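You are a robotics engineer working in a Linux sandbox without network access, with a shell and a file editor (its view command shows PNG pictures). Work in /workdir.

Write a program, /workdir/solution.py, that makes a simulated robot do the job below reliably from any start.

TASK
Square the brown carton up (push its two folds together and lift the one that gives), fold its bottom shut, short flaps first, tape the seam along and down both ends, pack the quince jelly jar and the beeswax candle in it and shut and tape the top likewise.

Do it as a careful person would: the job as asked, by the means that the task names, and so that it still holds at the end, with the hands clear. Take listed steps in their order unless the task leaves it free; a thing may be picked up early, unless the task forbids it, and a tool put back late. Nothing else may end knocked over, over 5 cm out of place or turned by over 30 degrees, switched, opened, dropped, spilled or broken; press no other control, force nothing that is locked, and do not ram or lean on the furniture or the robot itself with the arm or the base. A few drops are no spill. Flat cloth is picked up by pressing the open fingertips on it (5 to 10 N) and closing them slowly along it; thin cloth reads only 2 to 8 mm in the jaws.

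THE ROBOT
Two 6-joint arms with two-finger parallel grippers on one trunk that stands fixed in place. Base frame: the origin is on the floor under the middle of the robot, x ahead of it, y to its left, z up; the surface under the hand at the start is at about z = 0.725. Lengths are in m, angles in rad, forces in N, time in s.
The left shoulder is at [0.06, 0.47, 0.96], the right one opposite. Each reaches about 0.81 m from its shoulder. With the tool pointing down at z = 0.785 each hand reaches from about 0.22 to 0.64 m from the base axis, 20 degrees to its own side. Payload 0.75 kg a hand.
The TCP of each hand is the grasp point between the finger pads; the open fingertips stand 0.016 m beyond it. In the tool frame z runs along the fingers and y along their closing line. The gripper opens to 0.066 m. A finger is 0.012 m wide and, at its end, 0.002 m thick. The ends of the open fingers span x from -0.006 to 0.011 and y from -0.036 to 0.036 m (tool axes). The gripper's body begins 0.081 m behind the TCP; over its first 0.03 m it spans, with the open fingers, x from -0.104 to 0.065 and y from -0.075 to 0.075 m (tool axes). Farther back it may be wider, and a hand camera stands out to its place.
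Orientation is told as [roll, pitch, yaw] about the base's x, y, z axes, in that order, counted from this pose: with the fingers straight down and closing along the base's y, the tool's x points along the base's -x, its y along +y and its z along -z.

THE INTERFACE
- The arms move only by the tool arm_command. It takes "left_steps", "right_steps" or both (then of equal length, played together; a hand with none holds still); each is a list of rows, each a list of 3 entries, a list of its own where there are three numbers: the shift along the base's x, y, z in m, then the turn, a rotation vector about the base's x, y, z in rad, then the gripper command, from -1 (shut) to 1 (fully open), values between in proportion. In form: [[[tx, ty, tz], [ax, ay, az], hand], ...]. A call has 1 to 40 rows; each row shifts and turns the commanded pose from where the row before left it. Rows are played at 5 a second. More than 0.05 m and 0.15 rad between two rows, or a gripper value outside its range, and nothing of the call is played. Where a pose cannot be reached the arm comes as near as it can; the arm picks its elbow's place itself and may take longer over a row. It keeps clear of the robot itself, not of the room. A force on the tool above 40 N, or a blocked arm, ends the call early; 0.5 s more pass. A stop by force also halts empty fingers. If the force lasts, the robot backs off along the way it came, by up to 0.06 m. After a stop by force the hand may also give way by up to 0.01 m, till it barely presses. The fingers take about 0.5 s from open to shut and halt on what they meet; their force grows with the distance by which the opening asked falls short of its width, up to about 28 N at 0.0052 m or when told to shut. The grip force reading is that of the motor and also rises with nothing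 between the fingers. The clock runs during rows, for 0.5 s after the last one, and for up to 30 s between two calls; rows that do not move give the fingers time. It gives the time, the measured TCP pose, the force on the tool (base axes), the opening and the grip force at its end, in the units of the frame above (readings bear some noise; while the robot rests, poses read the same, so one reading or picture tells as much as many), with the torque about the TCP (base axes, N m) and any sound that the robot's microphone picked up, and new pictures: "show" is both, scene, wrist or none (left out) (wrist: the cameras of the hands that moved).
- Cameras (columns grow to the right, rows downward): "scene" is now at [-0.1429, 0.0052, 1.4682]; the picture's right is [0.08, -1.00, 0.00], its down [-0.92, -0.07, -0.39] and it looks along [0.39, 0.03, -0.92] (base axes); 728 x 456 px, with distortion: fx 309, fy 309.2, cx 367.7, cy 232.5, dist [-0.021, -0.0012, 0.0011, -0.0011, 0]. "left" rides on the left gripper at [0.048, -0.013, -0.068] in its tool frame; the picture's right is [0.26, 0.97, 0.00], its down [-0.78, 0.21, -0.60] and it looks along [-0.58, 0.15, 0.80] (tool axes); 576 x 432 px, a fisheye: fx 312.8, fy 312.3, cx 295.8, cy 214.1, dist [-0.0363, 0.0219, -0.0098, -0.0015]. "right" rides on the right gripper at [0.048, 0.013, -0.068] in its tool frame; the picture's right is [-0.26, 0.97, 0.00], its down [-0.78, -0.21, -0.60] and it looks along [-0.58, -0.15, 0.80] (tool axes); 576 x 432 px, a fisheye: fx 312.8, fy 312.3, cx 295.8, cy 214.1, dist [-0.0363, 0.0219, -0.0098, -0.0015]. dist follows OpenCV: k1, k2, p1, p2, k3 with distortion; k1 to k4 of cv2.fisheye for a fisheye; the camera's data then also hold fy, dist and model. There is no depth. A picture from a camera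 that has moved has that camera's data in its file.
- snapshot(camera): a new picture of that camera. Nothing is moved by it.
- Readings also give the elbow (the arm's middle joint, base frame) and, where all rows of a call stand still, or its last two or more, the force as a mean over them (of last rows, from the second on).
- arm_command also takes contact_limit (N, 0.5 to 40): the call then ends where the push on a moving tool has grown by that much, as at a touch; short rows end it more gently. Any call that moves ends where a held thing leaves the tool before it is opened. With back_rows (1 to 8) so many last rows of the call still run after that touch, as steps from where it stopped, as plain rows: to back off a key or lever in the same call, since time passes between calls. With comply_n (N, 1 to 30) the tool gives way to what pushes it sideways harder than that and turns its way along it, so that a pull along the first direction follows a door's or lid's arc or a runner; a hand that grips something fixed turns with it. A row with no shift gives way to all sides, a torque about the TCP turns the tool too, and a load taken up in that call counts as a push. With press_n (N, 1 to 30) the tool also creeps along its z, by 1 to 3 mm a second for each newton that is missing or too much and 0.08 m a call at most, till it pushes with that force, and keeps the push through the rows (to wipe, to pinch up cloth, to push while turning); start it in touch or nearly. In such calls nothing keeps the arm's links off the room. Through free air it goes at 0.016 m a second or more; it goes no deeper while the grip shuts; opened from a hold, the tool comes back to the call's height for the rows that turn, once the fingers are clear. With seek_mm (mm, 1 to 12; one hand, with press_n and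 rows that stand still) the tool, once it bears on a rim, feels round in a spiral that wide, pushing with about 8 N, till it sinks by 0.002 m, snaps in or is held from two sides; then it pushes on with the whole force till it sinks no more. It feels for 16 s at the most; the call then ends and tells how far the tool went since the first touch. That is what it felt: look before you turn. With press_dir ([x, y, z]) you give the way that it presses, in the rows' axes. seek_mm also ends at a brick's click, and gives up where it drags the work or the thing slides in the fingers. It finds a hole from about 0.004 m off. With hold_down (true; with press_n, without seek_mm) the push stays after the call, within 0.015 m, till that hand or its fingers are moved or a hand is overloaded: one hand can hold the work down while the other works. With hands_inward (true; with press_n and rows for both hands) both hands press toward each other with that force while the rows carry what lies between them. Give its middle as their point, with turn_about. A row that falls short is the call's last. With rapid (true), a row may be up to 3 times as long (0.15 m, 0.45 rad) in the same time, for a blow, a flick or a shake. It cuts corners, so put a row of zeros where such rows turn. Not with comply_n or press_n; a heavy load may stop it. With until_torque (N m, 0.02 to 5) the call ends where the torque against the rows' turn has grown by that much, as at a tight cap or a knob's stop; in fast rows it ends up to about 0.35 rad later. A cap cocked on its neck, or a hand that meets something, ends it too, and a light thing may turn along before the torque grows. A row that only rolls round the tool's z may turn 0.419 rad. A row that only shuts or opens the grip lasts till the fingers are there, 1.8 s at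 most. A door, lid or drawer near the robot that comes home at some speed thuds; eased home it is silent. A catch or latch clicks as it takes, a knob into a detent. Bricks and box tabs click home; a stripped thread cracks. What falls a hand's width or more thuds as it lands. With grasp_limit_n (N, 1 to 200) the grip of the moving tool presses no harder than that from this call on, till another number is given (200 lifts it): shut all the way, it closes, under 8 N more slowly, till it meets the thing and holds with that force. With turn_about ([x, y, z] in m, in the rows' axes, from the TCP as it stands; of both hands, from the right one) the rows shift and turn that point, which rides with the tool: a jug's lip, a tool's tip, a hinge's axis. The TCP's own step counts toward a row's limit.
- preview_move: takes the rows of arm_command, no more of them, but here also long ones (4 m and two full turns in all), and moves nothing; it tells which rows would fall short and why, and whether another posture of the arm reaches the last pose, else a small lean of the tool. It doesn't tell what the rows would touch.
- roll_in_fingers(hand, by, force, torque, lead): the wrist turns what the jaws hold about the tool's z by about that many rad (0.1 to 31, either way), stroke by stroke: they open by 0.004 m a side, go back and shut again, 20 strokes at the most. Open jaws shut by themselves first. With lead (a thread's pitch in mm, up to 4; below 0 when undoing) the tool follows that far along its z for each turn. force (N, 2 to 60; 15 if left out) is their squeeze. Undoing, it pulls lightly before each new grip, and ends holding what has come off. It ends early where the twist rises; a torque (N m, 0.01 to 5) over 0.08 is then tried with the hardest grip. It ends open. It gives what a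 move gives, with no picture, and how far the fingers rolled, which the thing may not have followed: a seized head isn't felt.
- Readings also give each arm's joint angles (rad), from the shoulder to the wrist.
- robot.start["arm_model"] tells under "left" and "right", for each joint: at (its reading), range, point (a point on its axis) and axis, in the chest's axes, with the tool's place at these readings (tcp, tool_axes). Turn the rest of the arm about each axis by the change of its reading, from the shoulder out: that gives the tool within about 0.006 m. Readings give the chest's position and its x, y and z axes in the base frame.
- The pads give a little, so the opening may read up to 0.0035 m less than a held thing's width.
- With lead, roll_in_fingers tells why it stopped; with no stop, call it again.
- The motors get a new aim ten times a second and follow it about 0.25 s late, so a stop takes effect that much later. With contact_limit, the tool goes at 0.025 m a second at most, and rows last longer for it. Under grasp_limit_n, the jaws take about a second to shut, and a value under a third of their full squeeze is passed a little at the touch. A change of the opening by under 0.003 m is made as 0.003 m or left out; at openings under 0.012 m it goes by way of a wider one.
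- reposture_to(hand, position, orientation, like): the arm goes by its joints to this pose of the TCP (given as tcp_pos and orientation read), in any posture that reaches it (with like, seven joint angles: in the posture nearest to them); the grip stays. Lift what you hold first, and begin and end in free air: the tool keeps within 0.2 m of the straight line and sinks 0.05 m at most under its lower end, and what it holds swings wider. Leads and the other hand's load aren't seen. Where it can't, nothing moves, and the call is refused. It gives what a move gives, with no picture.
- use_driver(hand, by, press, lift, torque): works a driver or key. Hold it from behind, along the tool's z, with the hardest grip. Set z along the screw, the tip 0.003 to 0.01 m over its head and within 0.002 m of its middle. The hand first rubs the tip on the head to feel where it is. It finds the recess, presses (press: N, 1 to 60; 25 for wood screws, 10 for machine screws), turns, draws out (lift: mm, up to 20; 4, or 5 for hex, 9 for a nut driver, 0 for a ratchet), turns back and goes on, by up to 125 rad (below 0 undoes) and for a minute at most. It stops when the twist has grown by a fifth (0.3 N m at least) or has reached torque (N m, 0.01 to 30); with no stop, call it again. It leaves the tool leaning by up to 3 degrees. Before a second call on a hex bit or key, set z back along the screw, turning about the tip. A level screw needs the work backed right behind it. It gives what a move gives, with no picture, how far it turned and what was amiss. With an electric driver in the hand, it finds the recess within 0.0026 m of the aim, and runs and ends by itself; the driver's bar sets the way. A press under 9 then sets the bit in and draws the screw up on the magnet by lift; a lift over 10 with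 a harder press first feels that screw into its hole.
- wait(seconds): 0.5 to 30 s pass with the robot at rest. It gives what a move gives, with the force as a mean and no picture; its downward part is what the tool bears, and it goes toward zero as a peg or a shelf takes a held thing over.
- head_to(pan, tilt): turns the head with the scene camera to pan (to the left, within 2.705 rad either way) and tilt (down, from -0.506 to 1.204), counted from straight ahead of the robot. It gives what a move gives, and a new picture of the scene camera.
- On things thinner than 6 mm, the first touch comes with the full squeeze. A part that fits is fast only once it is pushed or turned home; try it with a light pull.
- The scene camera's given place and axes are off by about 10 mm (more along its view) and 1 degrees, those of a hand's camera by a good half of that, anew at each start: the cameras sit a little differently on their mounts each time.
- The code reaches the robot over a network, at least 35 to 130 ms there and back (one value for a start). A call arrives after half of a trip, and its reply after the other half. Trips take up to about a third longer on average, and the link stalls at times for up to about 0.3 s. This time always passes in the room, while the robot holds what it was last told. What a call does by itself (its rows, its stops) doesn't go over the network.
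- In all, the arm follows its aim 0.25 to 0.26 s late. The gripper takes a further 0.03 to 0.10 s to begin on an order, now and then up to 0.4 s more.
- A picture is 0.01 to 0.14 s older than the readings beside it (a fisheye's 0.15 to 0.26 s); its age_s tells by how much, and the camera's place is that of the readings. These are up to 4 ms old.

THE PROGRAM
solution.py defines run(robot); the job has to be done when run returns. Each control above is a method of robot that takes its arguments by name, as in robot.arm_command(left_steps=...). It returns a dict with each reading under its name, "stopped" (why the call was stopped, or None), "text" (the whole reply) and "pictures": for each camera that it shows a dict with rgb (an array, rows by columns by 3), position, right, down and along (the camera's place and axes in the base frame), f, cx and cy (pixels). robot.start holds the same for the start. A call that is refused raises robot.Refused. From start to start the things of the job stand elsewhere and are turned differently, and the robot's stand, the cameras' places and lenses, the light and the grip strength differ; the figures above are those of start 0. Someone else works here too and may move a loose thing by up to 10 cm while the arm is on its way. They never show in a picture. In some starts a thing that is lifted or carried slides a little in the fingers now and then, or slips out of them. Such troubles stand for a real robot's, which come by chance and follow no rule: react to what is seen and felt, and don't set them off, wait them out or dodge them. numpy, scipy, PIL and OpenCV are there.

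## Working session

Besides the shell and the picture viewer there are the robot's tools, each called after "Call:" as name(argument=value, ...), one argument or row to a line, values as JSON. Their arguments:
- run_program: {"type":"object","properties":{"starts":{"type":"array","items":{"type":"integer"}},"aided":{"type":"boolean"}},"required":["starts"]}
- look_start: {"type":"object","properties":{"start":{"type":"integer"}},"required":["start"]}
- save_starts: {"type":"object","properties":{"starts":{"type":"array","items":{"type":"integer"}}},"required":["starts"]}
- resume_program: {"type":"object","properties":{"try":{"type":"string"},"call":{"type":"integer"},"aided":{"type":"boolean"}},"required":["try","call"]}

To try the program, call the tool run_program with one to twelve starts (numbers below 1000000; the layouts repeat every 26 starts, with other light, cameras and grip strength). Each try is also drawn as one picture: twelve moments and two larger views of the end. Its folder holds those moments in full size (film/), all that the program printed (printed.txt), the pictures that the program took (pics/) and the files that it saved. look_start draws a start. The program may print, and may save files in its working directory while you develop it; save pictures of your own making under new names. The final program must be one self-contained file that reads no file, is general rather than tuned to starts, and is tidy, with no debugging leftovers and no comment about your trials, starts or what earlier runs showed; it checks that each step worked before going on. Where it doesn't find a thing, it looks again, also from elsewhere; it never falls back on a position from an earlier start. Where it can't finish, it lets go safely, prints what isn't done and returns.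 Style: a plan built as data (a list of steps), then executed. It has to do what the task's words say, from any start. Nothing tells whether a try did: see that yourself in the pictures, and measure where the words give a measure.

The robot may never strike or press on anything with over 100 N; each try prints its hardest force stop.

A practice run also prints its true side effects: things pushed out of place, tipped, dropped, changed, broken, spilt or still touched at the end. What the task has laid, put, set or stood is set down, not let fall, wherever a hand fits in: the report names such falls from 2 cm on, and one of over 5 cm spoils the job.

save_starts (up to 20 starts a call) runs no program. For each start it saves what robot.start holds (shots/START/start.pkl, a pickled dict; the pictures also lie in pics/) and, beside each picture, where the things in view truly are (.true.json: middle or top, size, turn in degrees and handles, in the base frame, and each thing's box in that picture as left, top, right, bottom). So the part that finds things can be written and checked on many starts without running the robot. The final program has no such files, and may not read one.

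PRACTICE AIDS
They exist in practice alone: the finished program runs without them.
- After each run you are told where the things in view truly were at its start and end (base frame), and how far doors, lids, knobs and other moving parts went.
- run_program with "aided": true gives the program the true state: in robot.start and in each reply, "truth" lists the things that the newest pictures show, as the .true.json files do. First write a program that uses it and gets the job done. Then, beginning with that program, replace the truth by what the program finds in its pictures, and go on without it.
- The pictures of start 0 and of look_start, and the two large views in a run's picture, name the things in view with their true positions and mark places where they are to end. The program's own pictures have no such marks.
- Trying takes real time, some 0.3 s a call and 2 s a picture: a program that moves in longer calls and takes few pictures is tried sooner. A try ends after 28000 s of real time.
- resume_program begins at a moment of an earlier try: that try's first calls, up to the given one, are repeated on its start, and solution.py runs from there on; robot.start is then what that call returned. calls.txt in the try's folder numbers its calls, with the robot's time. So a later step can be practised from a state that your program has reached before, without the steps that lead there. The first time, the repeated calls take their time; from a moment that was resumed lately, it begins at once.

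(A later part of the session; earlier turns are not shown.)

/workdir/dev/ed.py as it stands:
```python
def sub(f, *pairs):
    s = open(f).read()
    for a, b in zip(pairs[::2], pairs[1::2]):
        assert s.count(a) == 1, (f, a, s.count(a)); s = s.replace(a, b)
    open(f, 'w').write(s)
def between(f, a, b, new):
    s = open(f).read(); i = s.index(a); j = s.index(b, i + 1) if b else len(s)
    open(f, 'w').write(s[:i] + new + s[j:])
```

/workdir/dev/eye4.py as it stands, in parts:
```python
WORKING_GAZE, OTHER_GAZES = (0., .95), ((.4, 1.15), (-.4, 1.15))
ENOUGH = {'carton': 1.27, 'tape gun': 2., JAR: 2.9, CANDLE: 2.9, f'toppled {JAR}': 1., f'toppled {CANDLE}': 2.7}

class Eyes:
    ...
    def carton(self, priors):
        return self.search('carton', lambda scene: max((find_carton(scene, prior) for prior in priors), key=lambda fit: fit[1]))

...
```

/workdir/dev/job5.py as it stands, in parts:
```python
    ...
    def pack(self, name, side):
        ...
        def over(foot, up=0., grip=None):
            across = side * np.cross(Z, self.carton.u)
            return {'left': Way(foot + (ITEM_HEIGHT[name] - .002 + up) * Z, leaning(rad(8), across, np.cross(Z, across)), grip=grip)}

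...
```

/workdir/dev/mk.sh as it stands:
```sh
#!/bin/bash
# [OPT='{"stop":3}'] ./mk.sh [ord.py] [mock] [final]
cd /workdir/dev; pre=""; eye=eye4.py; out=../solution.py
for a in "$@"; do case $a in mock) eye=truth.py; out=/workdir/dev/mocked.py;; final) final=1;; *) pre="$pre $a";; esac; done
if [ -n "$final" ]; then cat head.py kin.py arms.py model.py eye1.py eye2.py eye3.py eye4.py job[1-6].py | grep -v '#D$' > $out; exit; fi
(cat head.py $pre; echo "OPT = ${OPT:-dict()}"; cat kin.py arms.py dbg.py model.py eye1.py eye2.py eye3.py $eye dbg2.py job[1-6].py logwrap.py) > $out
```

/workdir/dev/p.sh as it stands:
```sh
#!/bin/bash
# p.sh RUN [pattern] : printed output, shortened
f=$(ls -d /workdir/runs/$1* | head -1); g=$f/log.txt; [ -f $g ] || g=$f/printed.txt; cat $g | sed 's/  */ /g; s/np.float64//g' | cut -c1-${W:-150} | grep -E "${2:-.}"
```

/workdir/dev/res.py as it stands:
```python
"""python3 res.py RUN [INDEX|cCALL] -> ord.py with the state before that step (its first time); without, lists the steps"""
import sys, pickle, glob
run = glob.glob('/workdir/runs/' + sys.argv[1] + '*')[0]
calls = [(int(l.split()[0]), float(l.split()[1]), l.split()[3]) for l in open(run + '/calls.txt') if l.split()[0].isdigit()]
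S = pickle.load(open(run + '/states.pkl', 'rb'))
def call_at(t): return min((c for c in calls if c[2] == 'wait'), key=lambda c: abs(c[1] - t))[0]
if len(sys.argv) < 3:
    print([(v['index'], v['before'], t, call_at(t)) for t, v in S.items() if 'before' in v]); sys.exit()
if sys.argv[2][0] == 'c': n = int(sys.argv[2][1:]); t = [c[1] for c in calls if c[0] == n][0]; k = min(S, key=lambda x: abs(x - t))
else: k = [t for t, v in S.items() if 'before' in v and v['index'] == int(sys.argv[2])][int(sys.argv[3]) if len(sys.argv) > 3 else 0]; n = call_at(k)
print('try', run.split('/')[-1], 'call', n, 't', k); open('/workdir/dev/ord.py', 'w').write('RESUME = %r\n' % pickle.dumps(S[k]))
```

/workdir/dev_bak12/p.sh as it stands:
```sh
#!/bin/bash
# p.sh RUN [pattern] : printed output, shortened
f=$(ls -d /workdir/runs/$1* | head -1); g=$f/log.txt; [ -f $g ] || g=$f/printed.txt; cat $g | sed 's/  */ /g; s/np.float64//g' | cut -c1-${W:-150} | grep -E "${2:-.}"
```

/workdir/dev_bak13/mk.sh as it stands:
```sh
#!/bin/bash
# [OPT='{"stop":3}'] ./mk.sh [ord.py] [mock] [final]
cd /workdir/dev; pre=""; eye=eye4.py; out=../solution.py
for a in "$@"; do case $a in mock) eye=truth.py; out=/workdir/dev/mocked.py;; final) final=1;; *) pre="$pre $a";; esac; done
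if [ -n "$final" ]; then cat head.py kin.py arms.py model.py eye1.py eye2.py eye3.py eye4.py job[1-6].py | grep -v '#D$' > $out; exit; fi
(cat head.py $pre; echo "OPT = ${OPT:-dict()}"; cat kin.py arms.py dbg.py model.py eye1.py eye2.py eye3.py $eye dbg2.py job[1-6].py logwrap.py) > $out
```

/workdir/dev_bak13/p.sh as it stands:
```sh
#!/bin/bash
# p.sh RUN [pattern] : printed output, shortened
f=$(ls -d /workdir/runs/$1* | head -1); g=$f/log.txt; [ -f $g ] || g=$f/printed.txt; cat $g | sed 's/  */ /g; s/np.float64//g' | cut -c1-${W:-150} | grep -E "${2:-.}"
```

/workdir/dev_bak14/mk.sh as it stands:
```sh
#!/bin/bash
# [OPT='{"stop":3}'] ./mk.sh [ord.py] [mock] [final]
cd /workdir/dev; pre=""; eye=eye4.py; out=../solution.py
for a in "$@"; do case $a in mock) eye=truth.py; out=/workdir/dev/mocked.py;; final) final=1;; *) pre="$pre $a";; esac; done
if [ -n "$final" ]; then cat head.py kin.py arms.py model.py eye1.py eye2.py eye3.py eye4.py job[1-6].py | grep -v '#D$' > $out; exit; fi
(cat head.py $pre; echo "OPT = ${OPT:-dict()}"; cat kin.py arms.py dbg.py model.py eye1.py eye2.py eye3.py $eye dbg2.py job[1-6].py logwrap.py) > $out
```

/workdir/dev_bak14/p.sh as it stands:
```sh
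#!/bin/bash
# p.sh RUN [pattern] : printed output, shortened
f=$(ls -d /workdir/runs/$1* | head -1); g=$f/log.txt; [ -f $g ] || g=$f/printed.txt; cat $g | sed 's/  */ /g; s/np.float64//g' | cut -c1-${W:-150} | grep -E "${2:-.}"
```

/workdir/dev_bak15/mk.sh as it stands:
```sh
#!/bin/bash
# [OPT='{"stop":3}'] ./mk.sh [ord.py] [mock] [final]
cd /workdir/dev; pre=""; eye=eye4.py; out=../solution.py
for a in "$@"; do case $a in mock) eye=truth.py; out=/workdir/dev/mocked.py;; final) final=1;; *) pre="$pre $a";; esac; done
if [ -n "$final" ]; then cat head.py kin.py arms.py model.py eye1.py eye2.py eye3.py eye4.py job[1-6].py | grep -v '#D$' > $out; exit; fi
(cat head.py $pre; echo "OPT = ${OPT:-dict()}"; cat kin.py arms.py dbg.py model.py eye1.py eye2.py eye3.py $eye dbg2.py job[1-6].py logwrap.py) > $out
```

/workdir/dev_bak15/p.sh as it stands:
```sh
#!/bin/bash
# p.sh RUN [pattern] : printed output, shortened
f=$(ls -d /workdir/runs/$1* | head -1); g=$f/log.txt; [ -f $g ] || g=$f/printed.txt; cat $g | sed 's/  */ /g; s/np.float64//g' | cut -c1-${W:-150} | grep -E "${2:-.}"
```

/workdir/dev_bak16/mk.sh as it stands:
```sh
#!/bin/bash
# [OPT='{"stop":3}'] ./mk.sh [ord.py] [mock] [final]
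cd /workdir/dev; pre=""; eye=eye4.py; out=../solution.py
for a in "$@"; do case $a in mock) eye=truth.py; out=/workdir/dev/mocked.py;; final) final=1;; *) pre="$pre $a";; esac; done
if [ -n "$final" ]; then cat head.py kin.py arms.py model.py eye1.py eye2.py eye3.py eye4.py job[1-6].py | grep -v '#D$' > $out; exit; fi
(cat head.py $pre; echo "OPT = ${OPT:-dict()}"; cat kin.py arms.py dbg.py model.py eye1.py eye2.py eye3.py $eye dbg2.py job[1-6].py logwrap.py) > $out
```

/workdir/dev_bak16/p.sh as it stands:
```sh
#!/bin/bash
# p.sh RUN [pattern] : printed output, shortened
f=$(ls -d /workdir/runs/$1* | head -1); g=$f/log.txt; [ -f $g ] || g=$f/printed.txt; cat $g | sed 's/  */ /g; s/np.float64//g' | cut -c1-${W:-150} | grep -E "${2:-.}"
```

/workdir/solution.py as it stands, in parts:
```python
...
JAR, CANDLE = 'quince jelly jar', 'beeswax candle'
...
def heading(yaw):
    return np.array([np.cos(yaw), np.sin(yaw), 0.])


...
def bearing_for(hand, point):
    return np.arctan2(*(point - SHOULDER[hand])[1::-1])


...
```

Call:
resume_program(
  try="102_start37",
  call=402,
  aided=true,
)

```text
start 37: the program ran to its end; ended at 890 s after 105 calls; force stops 0; side effects: none; picture: runs/103_start37/film.png
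truly, at the start (base frame, m): brown carton middle [0.399, 0.006, 0.727], turned -116.0 degrees; quince jelly jar middle [0.428, 0.285, 0.763], turned -90.0 degrees; brown carton inside top [0.359, 0.025, 0.793], turned -116.0 degrees; beeswax candle middle [0.338, 0.284, 0.76], turned 0.0 degrees; brown carton back bottom flap middle [0.267, -0.075, 0.735], turned to 0.0 degrees (shut 90.0, open 0.0); brown carton back wall middle [0.342, -0.111, 0.735], turned to 178.0 degrees (shut 90.0, open 0.0); gift tray middle [0.383, 0.285, 0.732], turned -90.0 degrees; brown carton front bottom flap middle [0.323, 0.042, 0.727], turned to 0.0 degrees (shut 90.0, open 0.0); brown carton left bottom flap middle [0.342, 0.072, 0.733], turned to 0.0 degrees (shut 90.0, open 0.0); brown carton left wall middle [0.414, 0.037, 0.733], turned to 2.0 degrees (shut 90.0, open 0.0); brown carton back top flap middle [0.418, -0.148, 0.735], turned to 0.0 degrees (shut 90.0, open 0.0); brown carton front top flap middle [0.474, -0.031, 0.727], turned to 0.0 degrees (shut 90.0, open 0.0); brown carton left top flap middle [0.486, 0.002, 0.733], turned to 0.0 degrees (shut 90.0, open 0.0); green tape gun middle [0.373, -0.318, 0.754], turned 0.0 degrees
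truly, at the end (base frame, m): brown carton middle [0.406, 0.003, 0.777], turned -91.0 degrees; quince jelly jar middle [0.369, -0.007, 0.762], turned 56.0 degrees; brown carton inside top [0.339, 0.004, 0.733], turned -91.0 degrees; beeswax candle middle [0.436, 0.47, 0.756], turned -154.0 degrees; green tape gun middle [0.37, -0.325, 0.754], turned 0.0 degrees; gift tray middle [0.383, 0.285, 0.732], turned -90.0 degrees; brown carton right top flap middle [0.338, -0.102, 0.857], turned to -0.8 degrees (shut 90.0, open 0.0); brown carton left top flap middle [0.34, 0.102, 0.857], turned to 0.8 degrees (shut 90.0, open 0.0); brown carton right wall middle [0.338, -0.101, 0.777], turned to 87.0 degrees (shut 90.0, open 0.0); brown carton left wall middle [0.34, 0.102, 0.777], turned to 87.0 degrees (shut 90.0, open 0.0); brown carton right bottom flap middle [0.337, -0.069, 0.738], turned to 102.1 degrees (shut 90.0, open 0.0); brown carton left bottom flap middle [0.341, 0.07, 0.736], turned to 100.0 degrees (shut 90.0, open 0.0); brown carton back top flap middle [0.273, -0.002, 0.861], turned to 1.3 degrees (shut 90.0, open 0.0); brown carton front top flap middle [0.406, 0.003, 0.861], turned to -0.7 degrees (shut 90.0, open 0.0)
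truly, parts that move: brown carton back bottom flap turns from 90 (shut) to 0 (open) degrees: 0 at the start, 0 to 90.7 on the way, 90.7 at the end; brown carton back wall turns from 90 (shut) to 0 (open) degrees: 178 at the start, 93 to 178 on the way, 93 at the end; brown carton front bottom flap turns from 90 (shut) to 0 (open) degrees: 0 at the start, 0 to 90.6 on the way, 90.6 at the end; brown carton left bottom flap turns from 90 (shut) to 0 (open) degrees: 0 at the start, 0 to 100 on the way, 100 at the end; brown carton left wall turns from 90 (shut) to 0 (open) degrees: 2 at the start, 2 to 87 on the way, 87 at the end; brown carton back top flap turns from 90 (shut) to 0 (open) degrees: 0 at the start, 0 to 1.3 on the way, 1.3 at the end; brown carton front top flap turns from 90 (shut) to 0 (open) degrees: 0 at the start, -0.7 to 0 on the way, -0.7 at the end; brown carton left top flap turns from 90 (shut) to 0 (open) degrees: 0 at the start, 0 to 0.8 on the way, 0.8 at the end
Setback (pack the beeswax candle): the left hand cannot reach [0.439 0.473 0.874]
Setback (pack the beeswax candle): the left hand cannot reach [0.439 0.473 0.874]
Setback (pack the beeswax candle): the left hand cannot reach [0.439 0.473 0.874]
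Setback (pack the beeswax candle): the left hand cannot reach [0.439 0.473 0.874]
```

```bash
cd /workdir/dev; W=190 ./p.sh 103 | head -50
```

```text
==== STEP 20 stand_up t 713.0
 not seen quince jelly jar q 2.02
 seen quince jelly jar [0.702 0.033 0.725] q 2.18 err [ 303. -276.] tilt 91
 seen toppled quince jelly jar [0.417 0.284 0.754] q 1.98 
grip l t 733.2 p [0.397 0.316 0.755] e [-2. 0. -1.] [ 0. 0. -0.] F [-0.4, -0.4, 4.8] op 0.0482
 STOP stopped in row 8 (left hand): the force on the tool changed by as much as was asked; the commanded pose now li
down l t 745.6 p [0.44 0.464 0.749] e [0. 0. 0.] [0. 0. 0.] F [0.7, 0.3, 1.8] op 0.0474
grip l t 752.9 p [0.44 0.464 0.752] e [0. 1. 1.] [ 0. -0. -0.] F [-2.4, 0.4, 2.4] op 0.0472
 STOP stopped in row 4 (left hand): the force on the tool changed by as much as was asked; the commanded pose now li
 STOP stopped in row 3 (left hand): the force on the tool changed by as much as was asked; the commanded pose now li
down l t 759.9 p [0.439 0.463 0.772] e [0. 0. 0.] [0. 0. 0.] F [-0.5, -0.9, 1.8] op 0.047
==== STEP 21 pack t 764.5
 seen quince jelly jar [0.433 0.473 0.725] q 3.59 err [-2. 1.] tilt 0
 under hand q 3.81 [-11. -3. 0.]
grip l t 779.7 p [0.431 0.473 0.788] e [-2. -0. -1.] [-0. 1. -0.] F [0.6, 0.6, 1.9] op 0.0487
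 seen carton upright [ 0.342 -0.001] yaw -89 angle 92 [ 6. -6. 4.] q 2.20 err [ 2. -1. 1. -1.]
 TRUE wall 87 b[? 102 ? ?] t[1 -1 -1 1] ton [0.406, 0.003, 0.777] y-91.0 t90
above l t 790.6 p [ 0.37 -0.001 0.985] e [-1. -1. 1.] [-0. -0. -0.] F [3.9, -6.5, 0.3] op 0.0487
 TRUE wall 87 b[100 102 91 91] t[1 -1 -1 1] ton [0.406, 0.003, 0.777] y-91.0 t90 jar [0.369, -0.008, 0.957] y56.0 t3
 STOP stopped in row 11 (left hand): the force on the tool changed by as much as was asked; the commanded pose now l
down l t 798.1 p [0.371 0.002 0.79 ] e [0. 0. 0.] [0. 0. 0.] F [-1.1, 2.3, 0.0] op 0.0487
 under hand q 3.26 [-7. 5. -5.]
 TRUE wall 87 b[100 102 91 91] t[1 -1 -1 1] ton [0.406, 0.003, 0.777] y-91.0 t90 jar [0.369, -0.007, 0.762] y56.0 t1
==== STEP 22 stand_up t 808.4
 not seen beeswax candle q 2.43
 seen beeswax candle [0.301 0.083 0.725] q 2.48 err [ -44. -182.] tilt 90
 seen toppled beeswax candle [0.35 0.24 0.754] q 3.21 
grip l t 826.2 p [0.338 0.271 0.755] e [-0. 1. -1.] [0. 0. 0.] F [0.2, 0.1, 3.7] op 0.0442
 STOP stopped in row 7 (left hand): the force on the tool changed by as much as was asked; the commanded pose now li
down l t 839.3 p [0.439 0.467 0.75 ] e [0. 0. 0.] [0. 0. 0.] F [2.0, -0.6, 1.1] op 0.0442
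grip l t 846.0 p [0.439 0.469 0.751] e [-1. 1. 0.] [ 0. 0. -1.] F [-1.9, 1.0, 0.5] op 0.0442
 STOP stopped in row 4 (left hand): the force on the tool changed by as much as was asked; the commanded pose now li
 STOP stopped in row 3 (left hand): the force on the tool changed by as much as was asked; the commanded pose now li
 STOP stopped in row 3 (left hand): the force on the tool changed by as much as was asked; the commanded pose now li
down l t 854.2 p [0.441 0.463 0.767] e [0. 0. 0.] [0. 0. 0.] F [1.2, -0.6, 3.4] op 0.0442
==== STEP 23 pack t 858.7
 seen beeswax candle [0.439 0.473 0.725] q 3.25 err [3. 3.] tilt 167
Setback (pack the beeswax candle): the left hand cannot reach [0.439 0.473 0.874]
 at t 864.9 pack:1856 approach:1184 travel:272 allowed_postures:146 demand:340 demand:103
 TRUE wall 87 b[100 102 ? ?] t[1 -1 -1 1] ton [0.406, 0.003, 0.777] y-91.0 t90 jar [0.369, -0.007, 0.762] y56.0 t1
 seen carton upright [ 0.342 -0.001] yaw -89 angle 92 [ 6. -6. 4.] q 2.15 err [ 2. -2. 2. -1.]
 TRUE wall 87 b[100 102 ? ?] t[1 -1 -1 1] ton [0.406, 0.003, 0.777] y-91.0 t90 jar [0.369, -0.007, 0.762] y56.0 t1
==== STEP 22 stand_up t 871.6
 seen beeswax candle [0.439 0.473 0.725] q 3.26 err [3. 3.] tilt 167
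==== STEP 23 pack t 873.0
 seen beeswax candle [0.439 0.473 0.725] q 3.24 err [3. 3.] tilt 167
Setback (pack the beeswax candle): the left hand cannot reach [0.439 0.473 0.874]
 at t 873.0 pack:1856 approach:1184 travel:272 allowed_postures:146 demand:340 demand:103
 TRUE wall 87 b[100 102 ? ?] t[1 -1 -1 1] ton [0.406, 0.003, 0.777] y-91.0 t90 jar [0.369, -0.007, 0.762] y56.0 t1
 seen carton upright [ 0.342 -0.001] yaw -89 angle 91 [ 6. -6. 4.] q 2.16 err [ 2. -1. 2. -2.]
```

View /workdir/runs/103_start37/film.png

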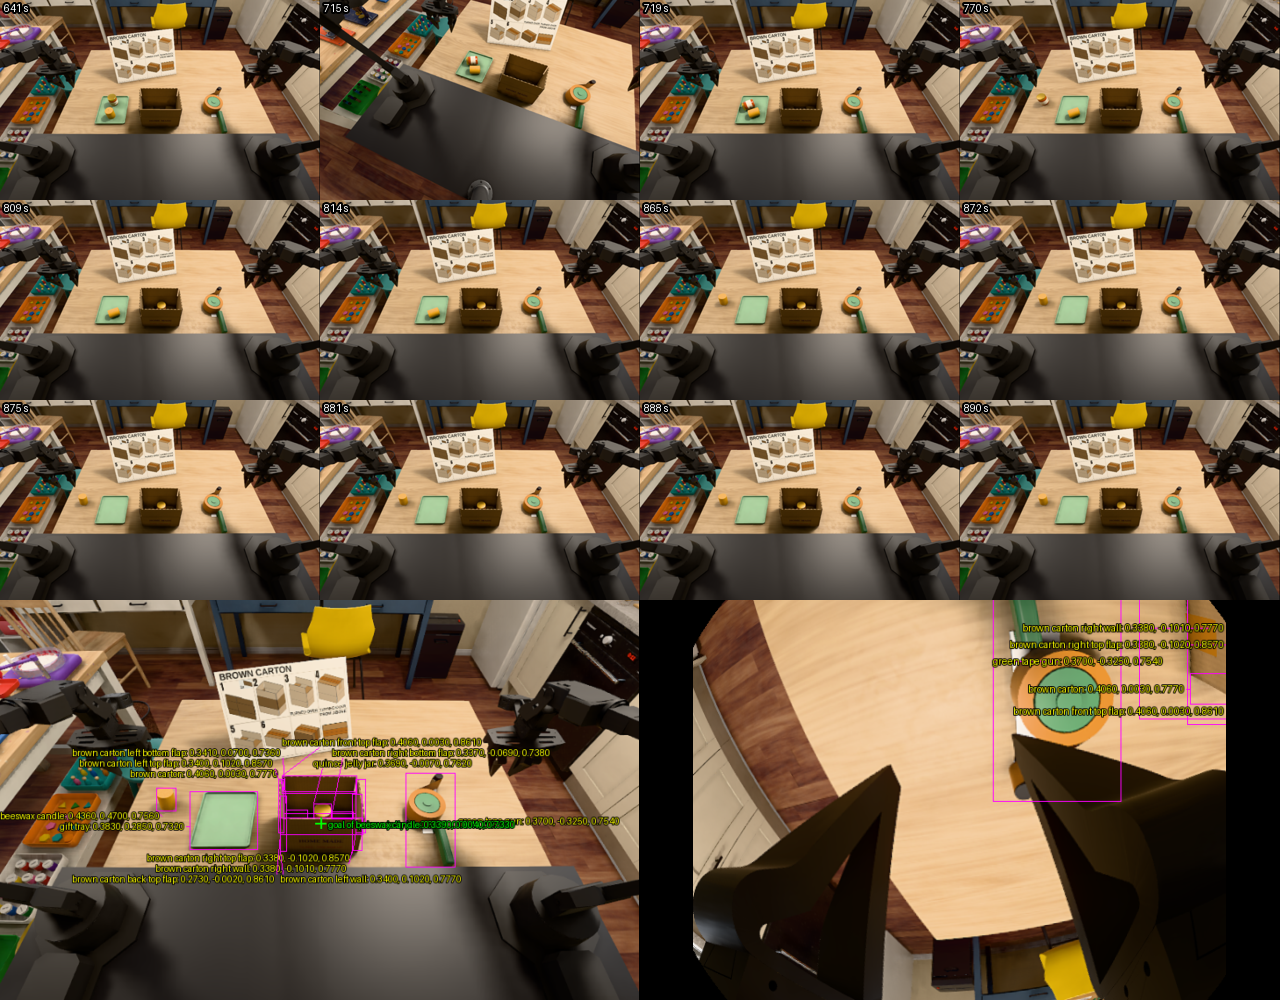

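```bash
cd /workdir/dev; python3 - <<'E'
from ed import *
sub('job5.py', "across = side * np.cross(Z, self.carton.u)", "across = side * heading(max(self.carton.yaw + np.pi / 2, bearing_for('left', foot) + .4))")
sub('eye4.py', "JAR: 2.9, CANDLE: 2.9", "JAR: 2.85, CANDLE: 2.85")
E
python3 res.py 103 23; OPT='{"stop":24,"setbacks":3}' ./mk.sh ord.py; python3 -m py_compile ../solution.py; ls ../runs/103_start37/pics | grep png | tr '\n' ' '
```

```text
try 103_start37 call 482 t 858.7
456_scene.png 457_scene.png 458_scene.png 459_scene.png 460_scene.png 484_scene.png 487_left.png 493_scene.png 498_left.png 505_left.png 506_scene.png 510_scene.png 511_scene.png 512_scene.png 513_scene.png 514_scene.png 539_scene.png 540_scene.png 542_scene.png 544_scene.png 546_scene.png 547_scene.png 549_scene.png 551_scene.png 553_scene.png 554_scene.png 556_scene.png 558_scene.png 560_scene.png 561_scene.png 
```

Call:
resume_program(
  try="103_start37",
  call=482,
  aided=true,
)

```text
start 37: the program ran to its end; ended at 914 s after 31 calls; force stops 0; side effects: none; picture: runs/104_start37/film.png
truly, at the start (base frame, m): brown carton middle [0.399, 0.006, 0.727], turned -116.0 degrees; quince jelly jar middle [0.428, 0.285, 0.763], turned -90.0 degrees; brown carton inside top [0.359, 0.025, 0.793], turned -116.0 degrees; beeswax candle middle [0.338, 0.284, 0.76], turned 0.0 degrees; brown carton back bottom flap middle [0.267, -0.075, 0.735], turned to 0.0 degrees (shut 90.0, open 0.0); brown carton back wall middle [0.342, -0.111, 0.735], turned to 178.0 degrees (shut 90.0, open 0.0); gift tray middle [0.383, 0.285, 0.732], turned -90.0 degrees; brown carton front bottom flap middle [0.323, 0.042, 0.727], turned to 0.0 degrees (shut 90.0, open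 0.0); brown carton left bottom flap middle [0.342, 0.072, 0.733], turned to 0.0 degrees (shut 90.0, open 0.0); brown carton left wall middle [0.414, 0.037, 0.733], turned to 2.0 degrees (shut 90.0, open 0.0); brown carton back top flap middle [0.418, -0.148, 0.735], turned to 0.0 degrees (shut 90.0, open 0.0); brown carton front top flap middle [0.474, -0.031, 0.727], turned to 0.0 degrees (shut 90.0, open 0.0); brown carton left top flap middle [0.486, 0.002, 0.733], turned to 0.0 degrees (shut 90.0, open 0.0); green tape gun middle [0.373, -0.318, 0.754], turned 0.0 degrees
truly, at the end (base frame, m): brown carton middle [0.406, 0.003, 0.777], turned -91.0 degrees; quince jelly jar middle [0.369, -0.007, 0.762], turned 56.0 degrees; brown carton inside top [0.339, 0.004, 0.733], turned -91.0 degrees; beeswax candle middle [0.305, -0.005, 0.759], turned -177.0 degrees; green tape gun middle [0.37, -0.325, 0.754], turned 0.0 degrees; gift tray middle [0.383, 0.285, 0.732], turned -90.0 degrees; brown carton left top flap middle [0.34, 0.102, 0.857], turned to 0.8 degrees (shut 90.0, open 0.0); brown carton right top flap middle [0.338, -0.102, 0.857], turned to -0.8 degrees (shut 90.0, open 0.0); brown carton left wall middle [0.34, 0.102, 0.777], turned to 87.0 degrees (shut 90.0, open 0.0); brown carton right wall middle [0.338, -0.101, 0.777], turned to 87.0 degrees (shut 90.0, open 0.0); brown carton left bottom flap middle [0.341, 0.07, 0.736], turned to 100.0 degrees (shut 90.0, open 0.0); brown carton right bottom flap middle [0.337, -0.069, 0.738], turned to 102.0 degrees (shut 90.0, open 0.0); brown carton front top flap middle [0.406, 0.003, 0.861], turned to -0.7 degrees (shut 90.0, open 0.0); brown carton back top flap middle [0.273, -0.002, 0.861], turned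 to 1.3 degrees (shut 90.0, open 0.0)
truly, parts that move: brown carton back bottom flap turns from 90 (shut) to 0 (open) degrees: 0 at the start, 0 to 90.7 on the way, 90.7 at the end; brown carton back wall turns from 90 (shut) to 0 (open) degrees: 178 at the start, 93 to 178 on the way, 93 at the end; brown carton front bottom flap turns from 90 (shut) to 0 (open) degrees: 0 at the start, 0 to 90.6 on the way, 90.6 at the end; brown carton left bottom flap turns from 90 (shut) to 0 (open) degrees: 0 at the start, 0 to 100 on the way, 100 at the end; brown carton left wall turns from 90 (shut) to 0 (open) degrees: 2 at the start, 2 to 87 on the way, 87 at the end; brown carton back top flap turns from 90 (shut) to 0 (open) degrees: 0 at the start, 0 to 1.3 on the way, 1.3 at the end; brown carton front top flap turns from 90 (shut) to 0 (open) degrees: 0 at the start, -0.7 to 0 on the way, -0.7 at the end; brown carton left top flap turns from 90 (shut) to 0 (open) degrees: 0 at the start, 0 to 0.8 on the way, 0.8 at the end
```

```bash
cd /workdir/dev; rm -rf ../dev_bak17; cp -r ../dev ../dev_bak17; OPT='{"setbacks":8}' ./mk.sh; python3 -m py_compile ../solution.py; df -h /workdir | tail -1
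```

```text
/dev/vda        252G  3.3G   78G   4% /
```

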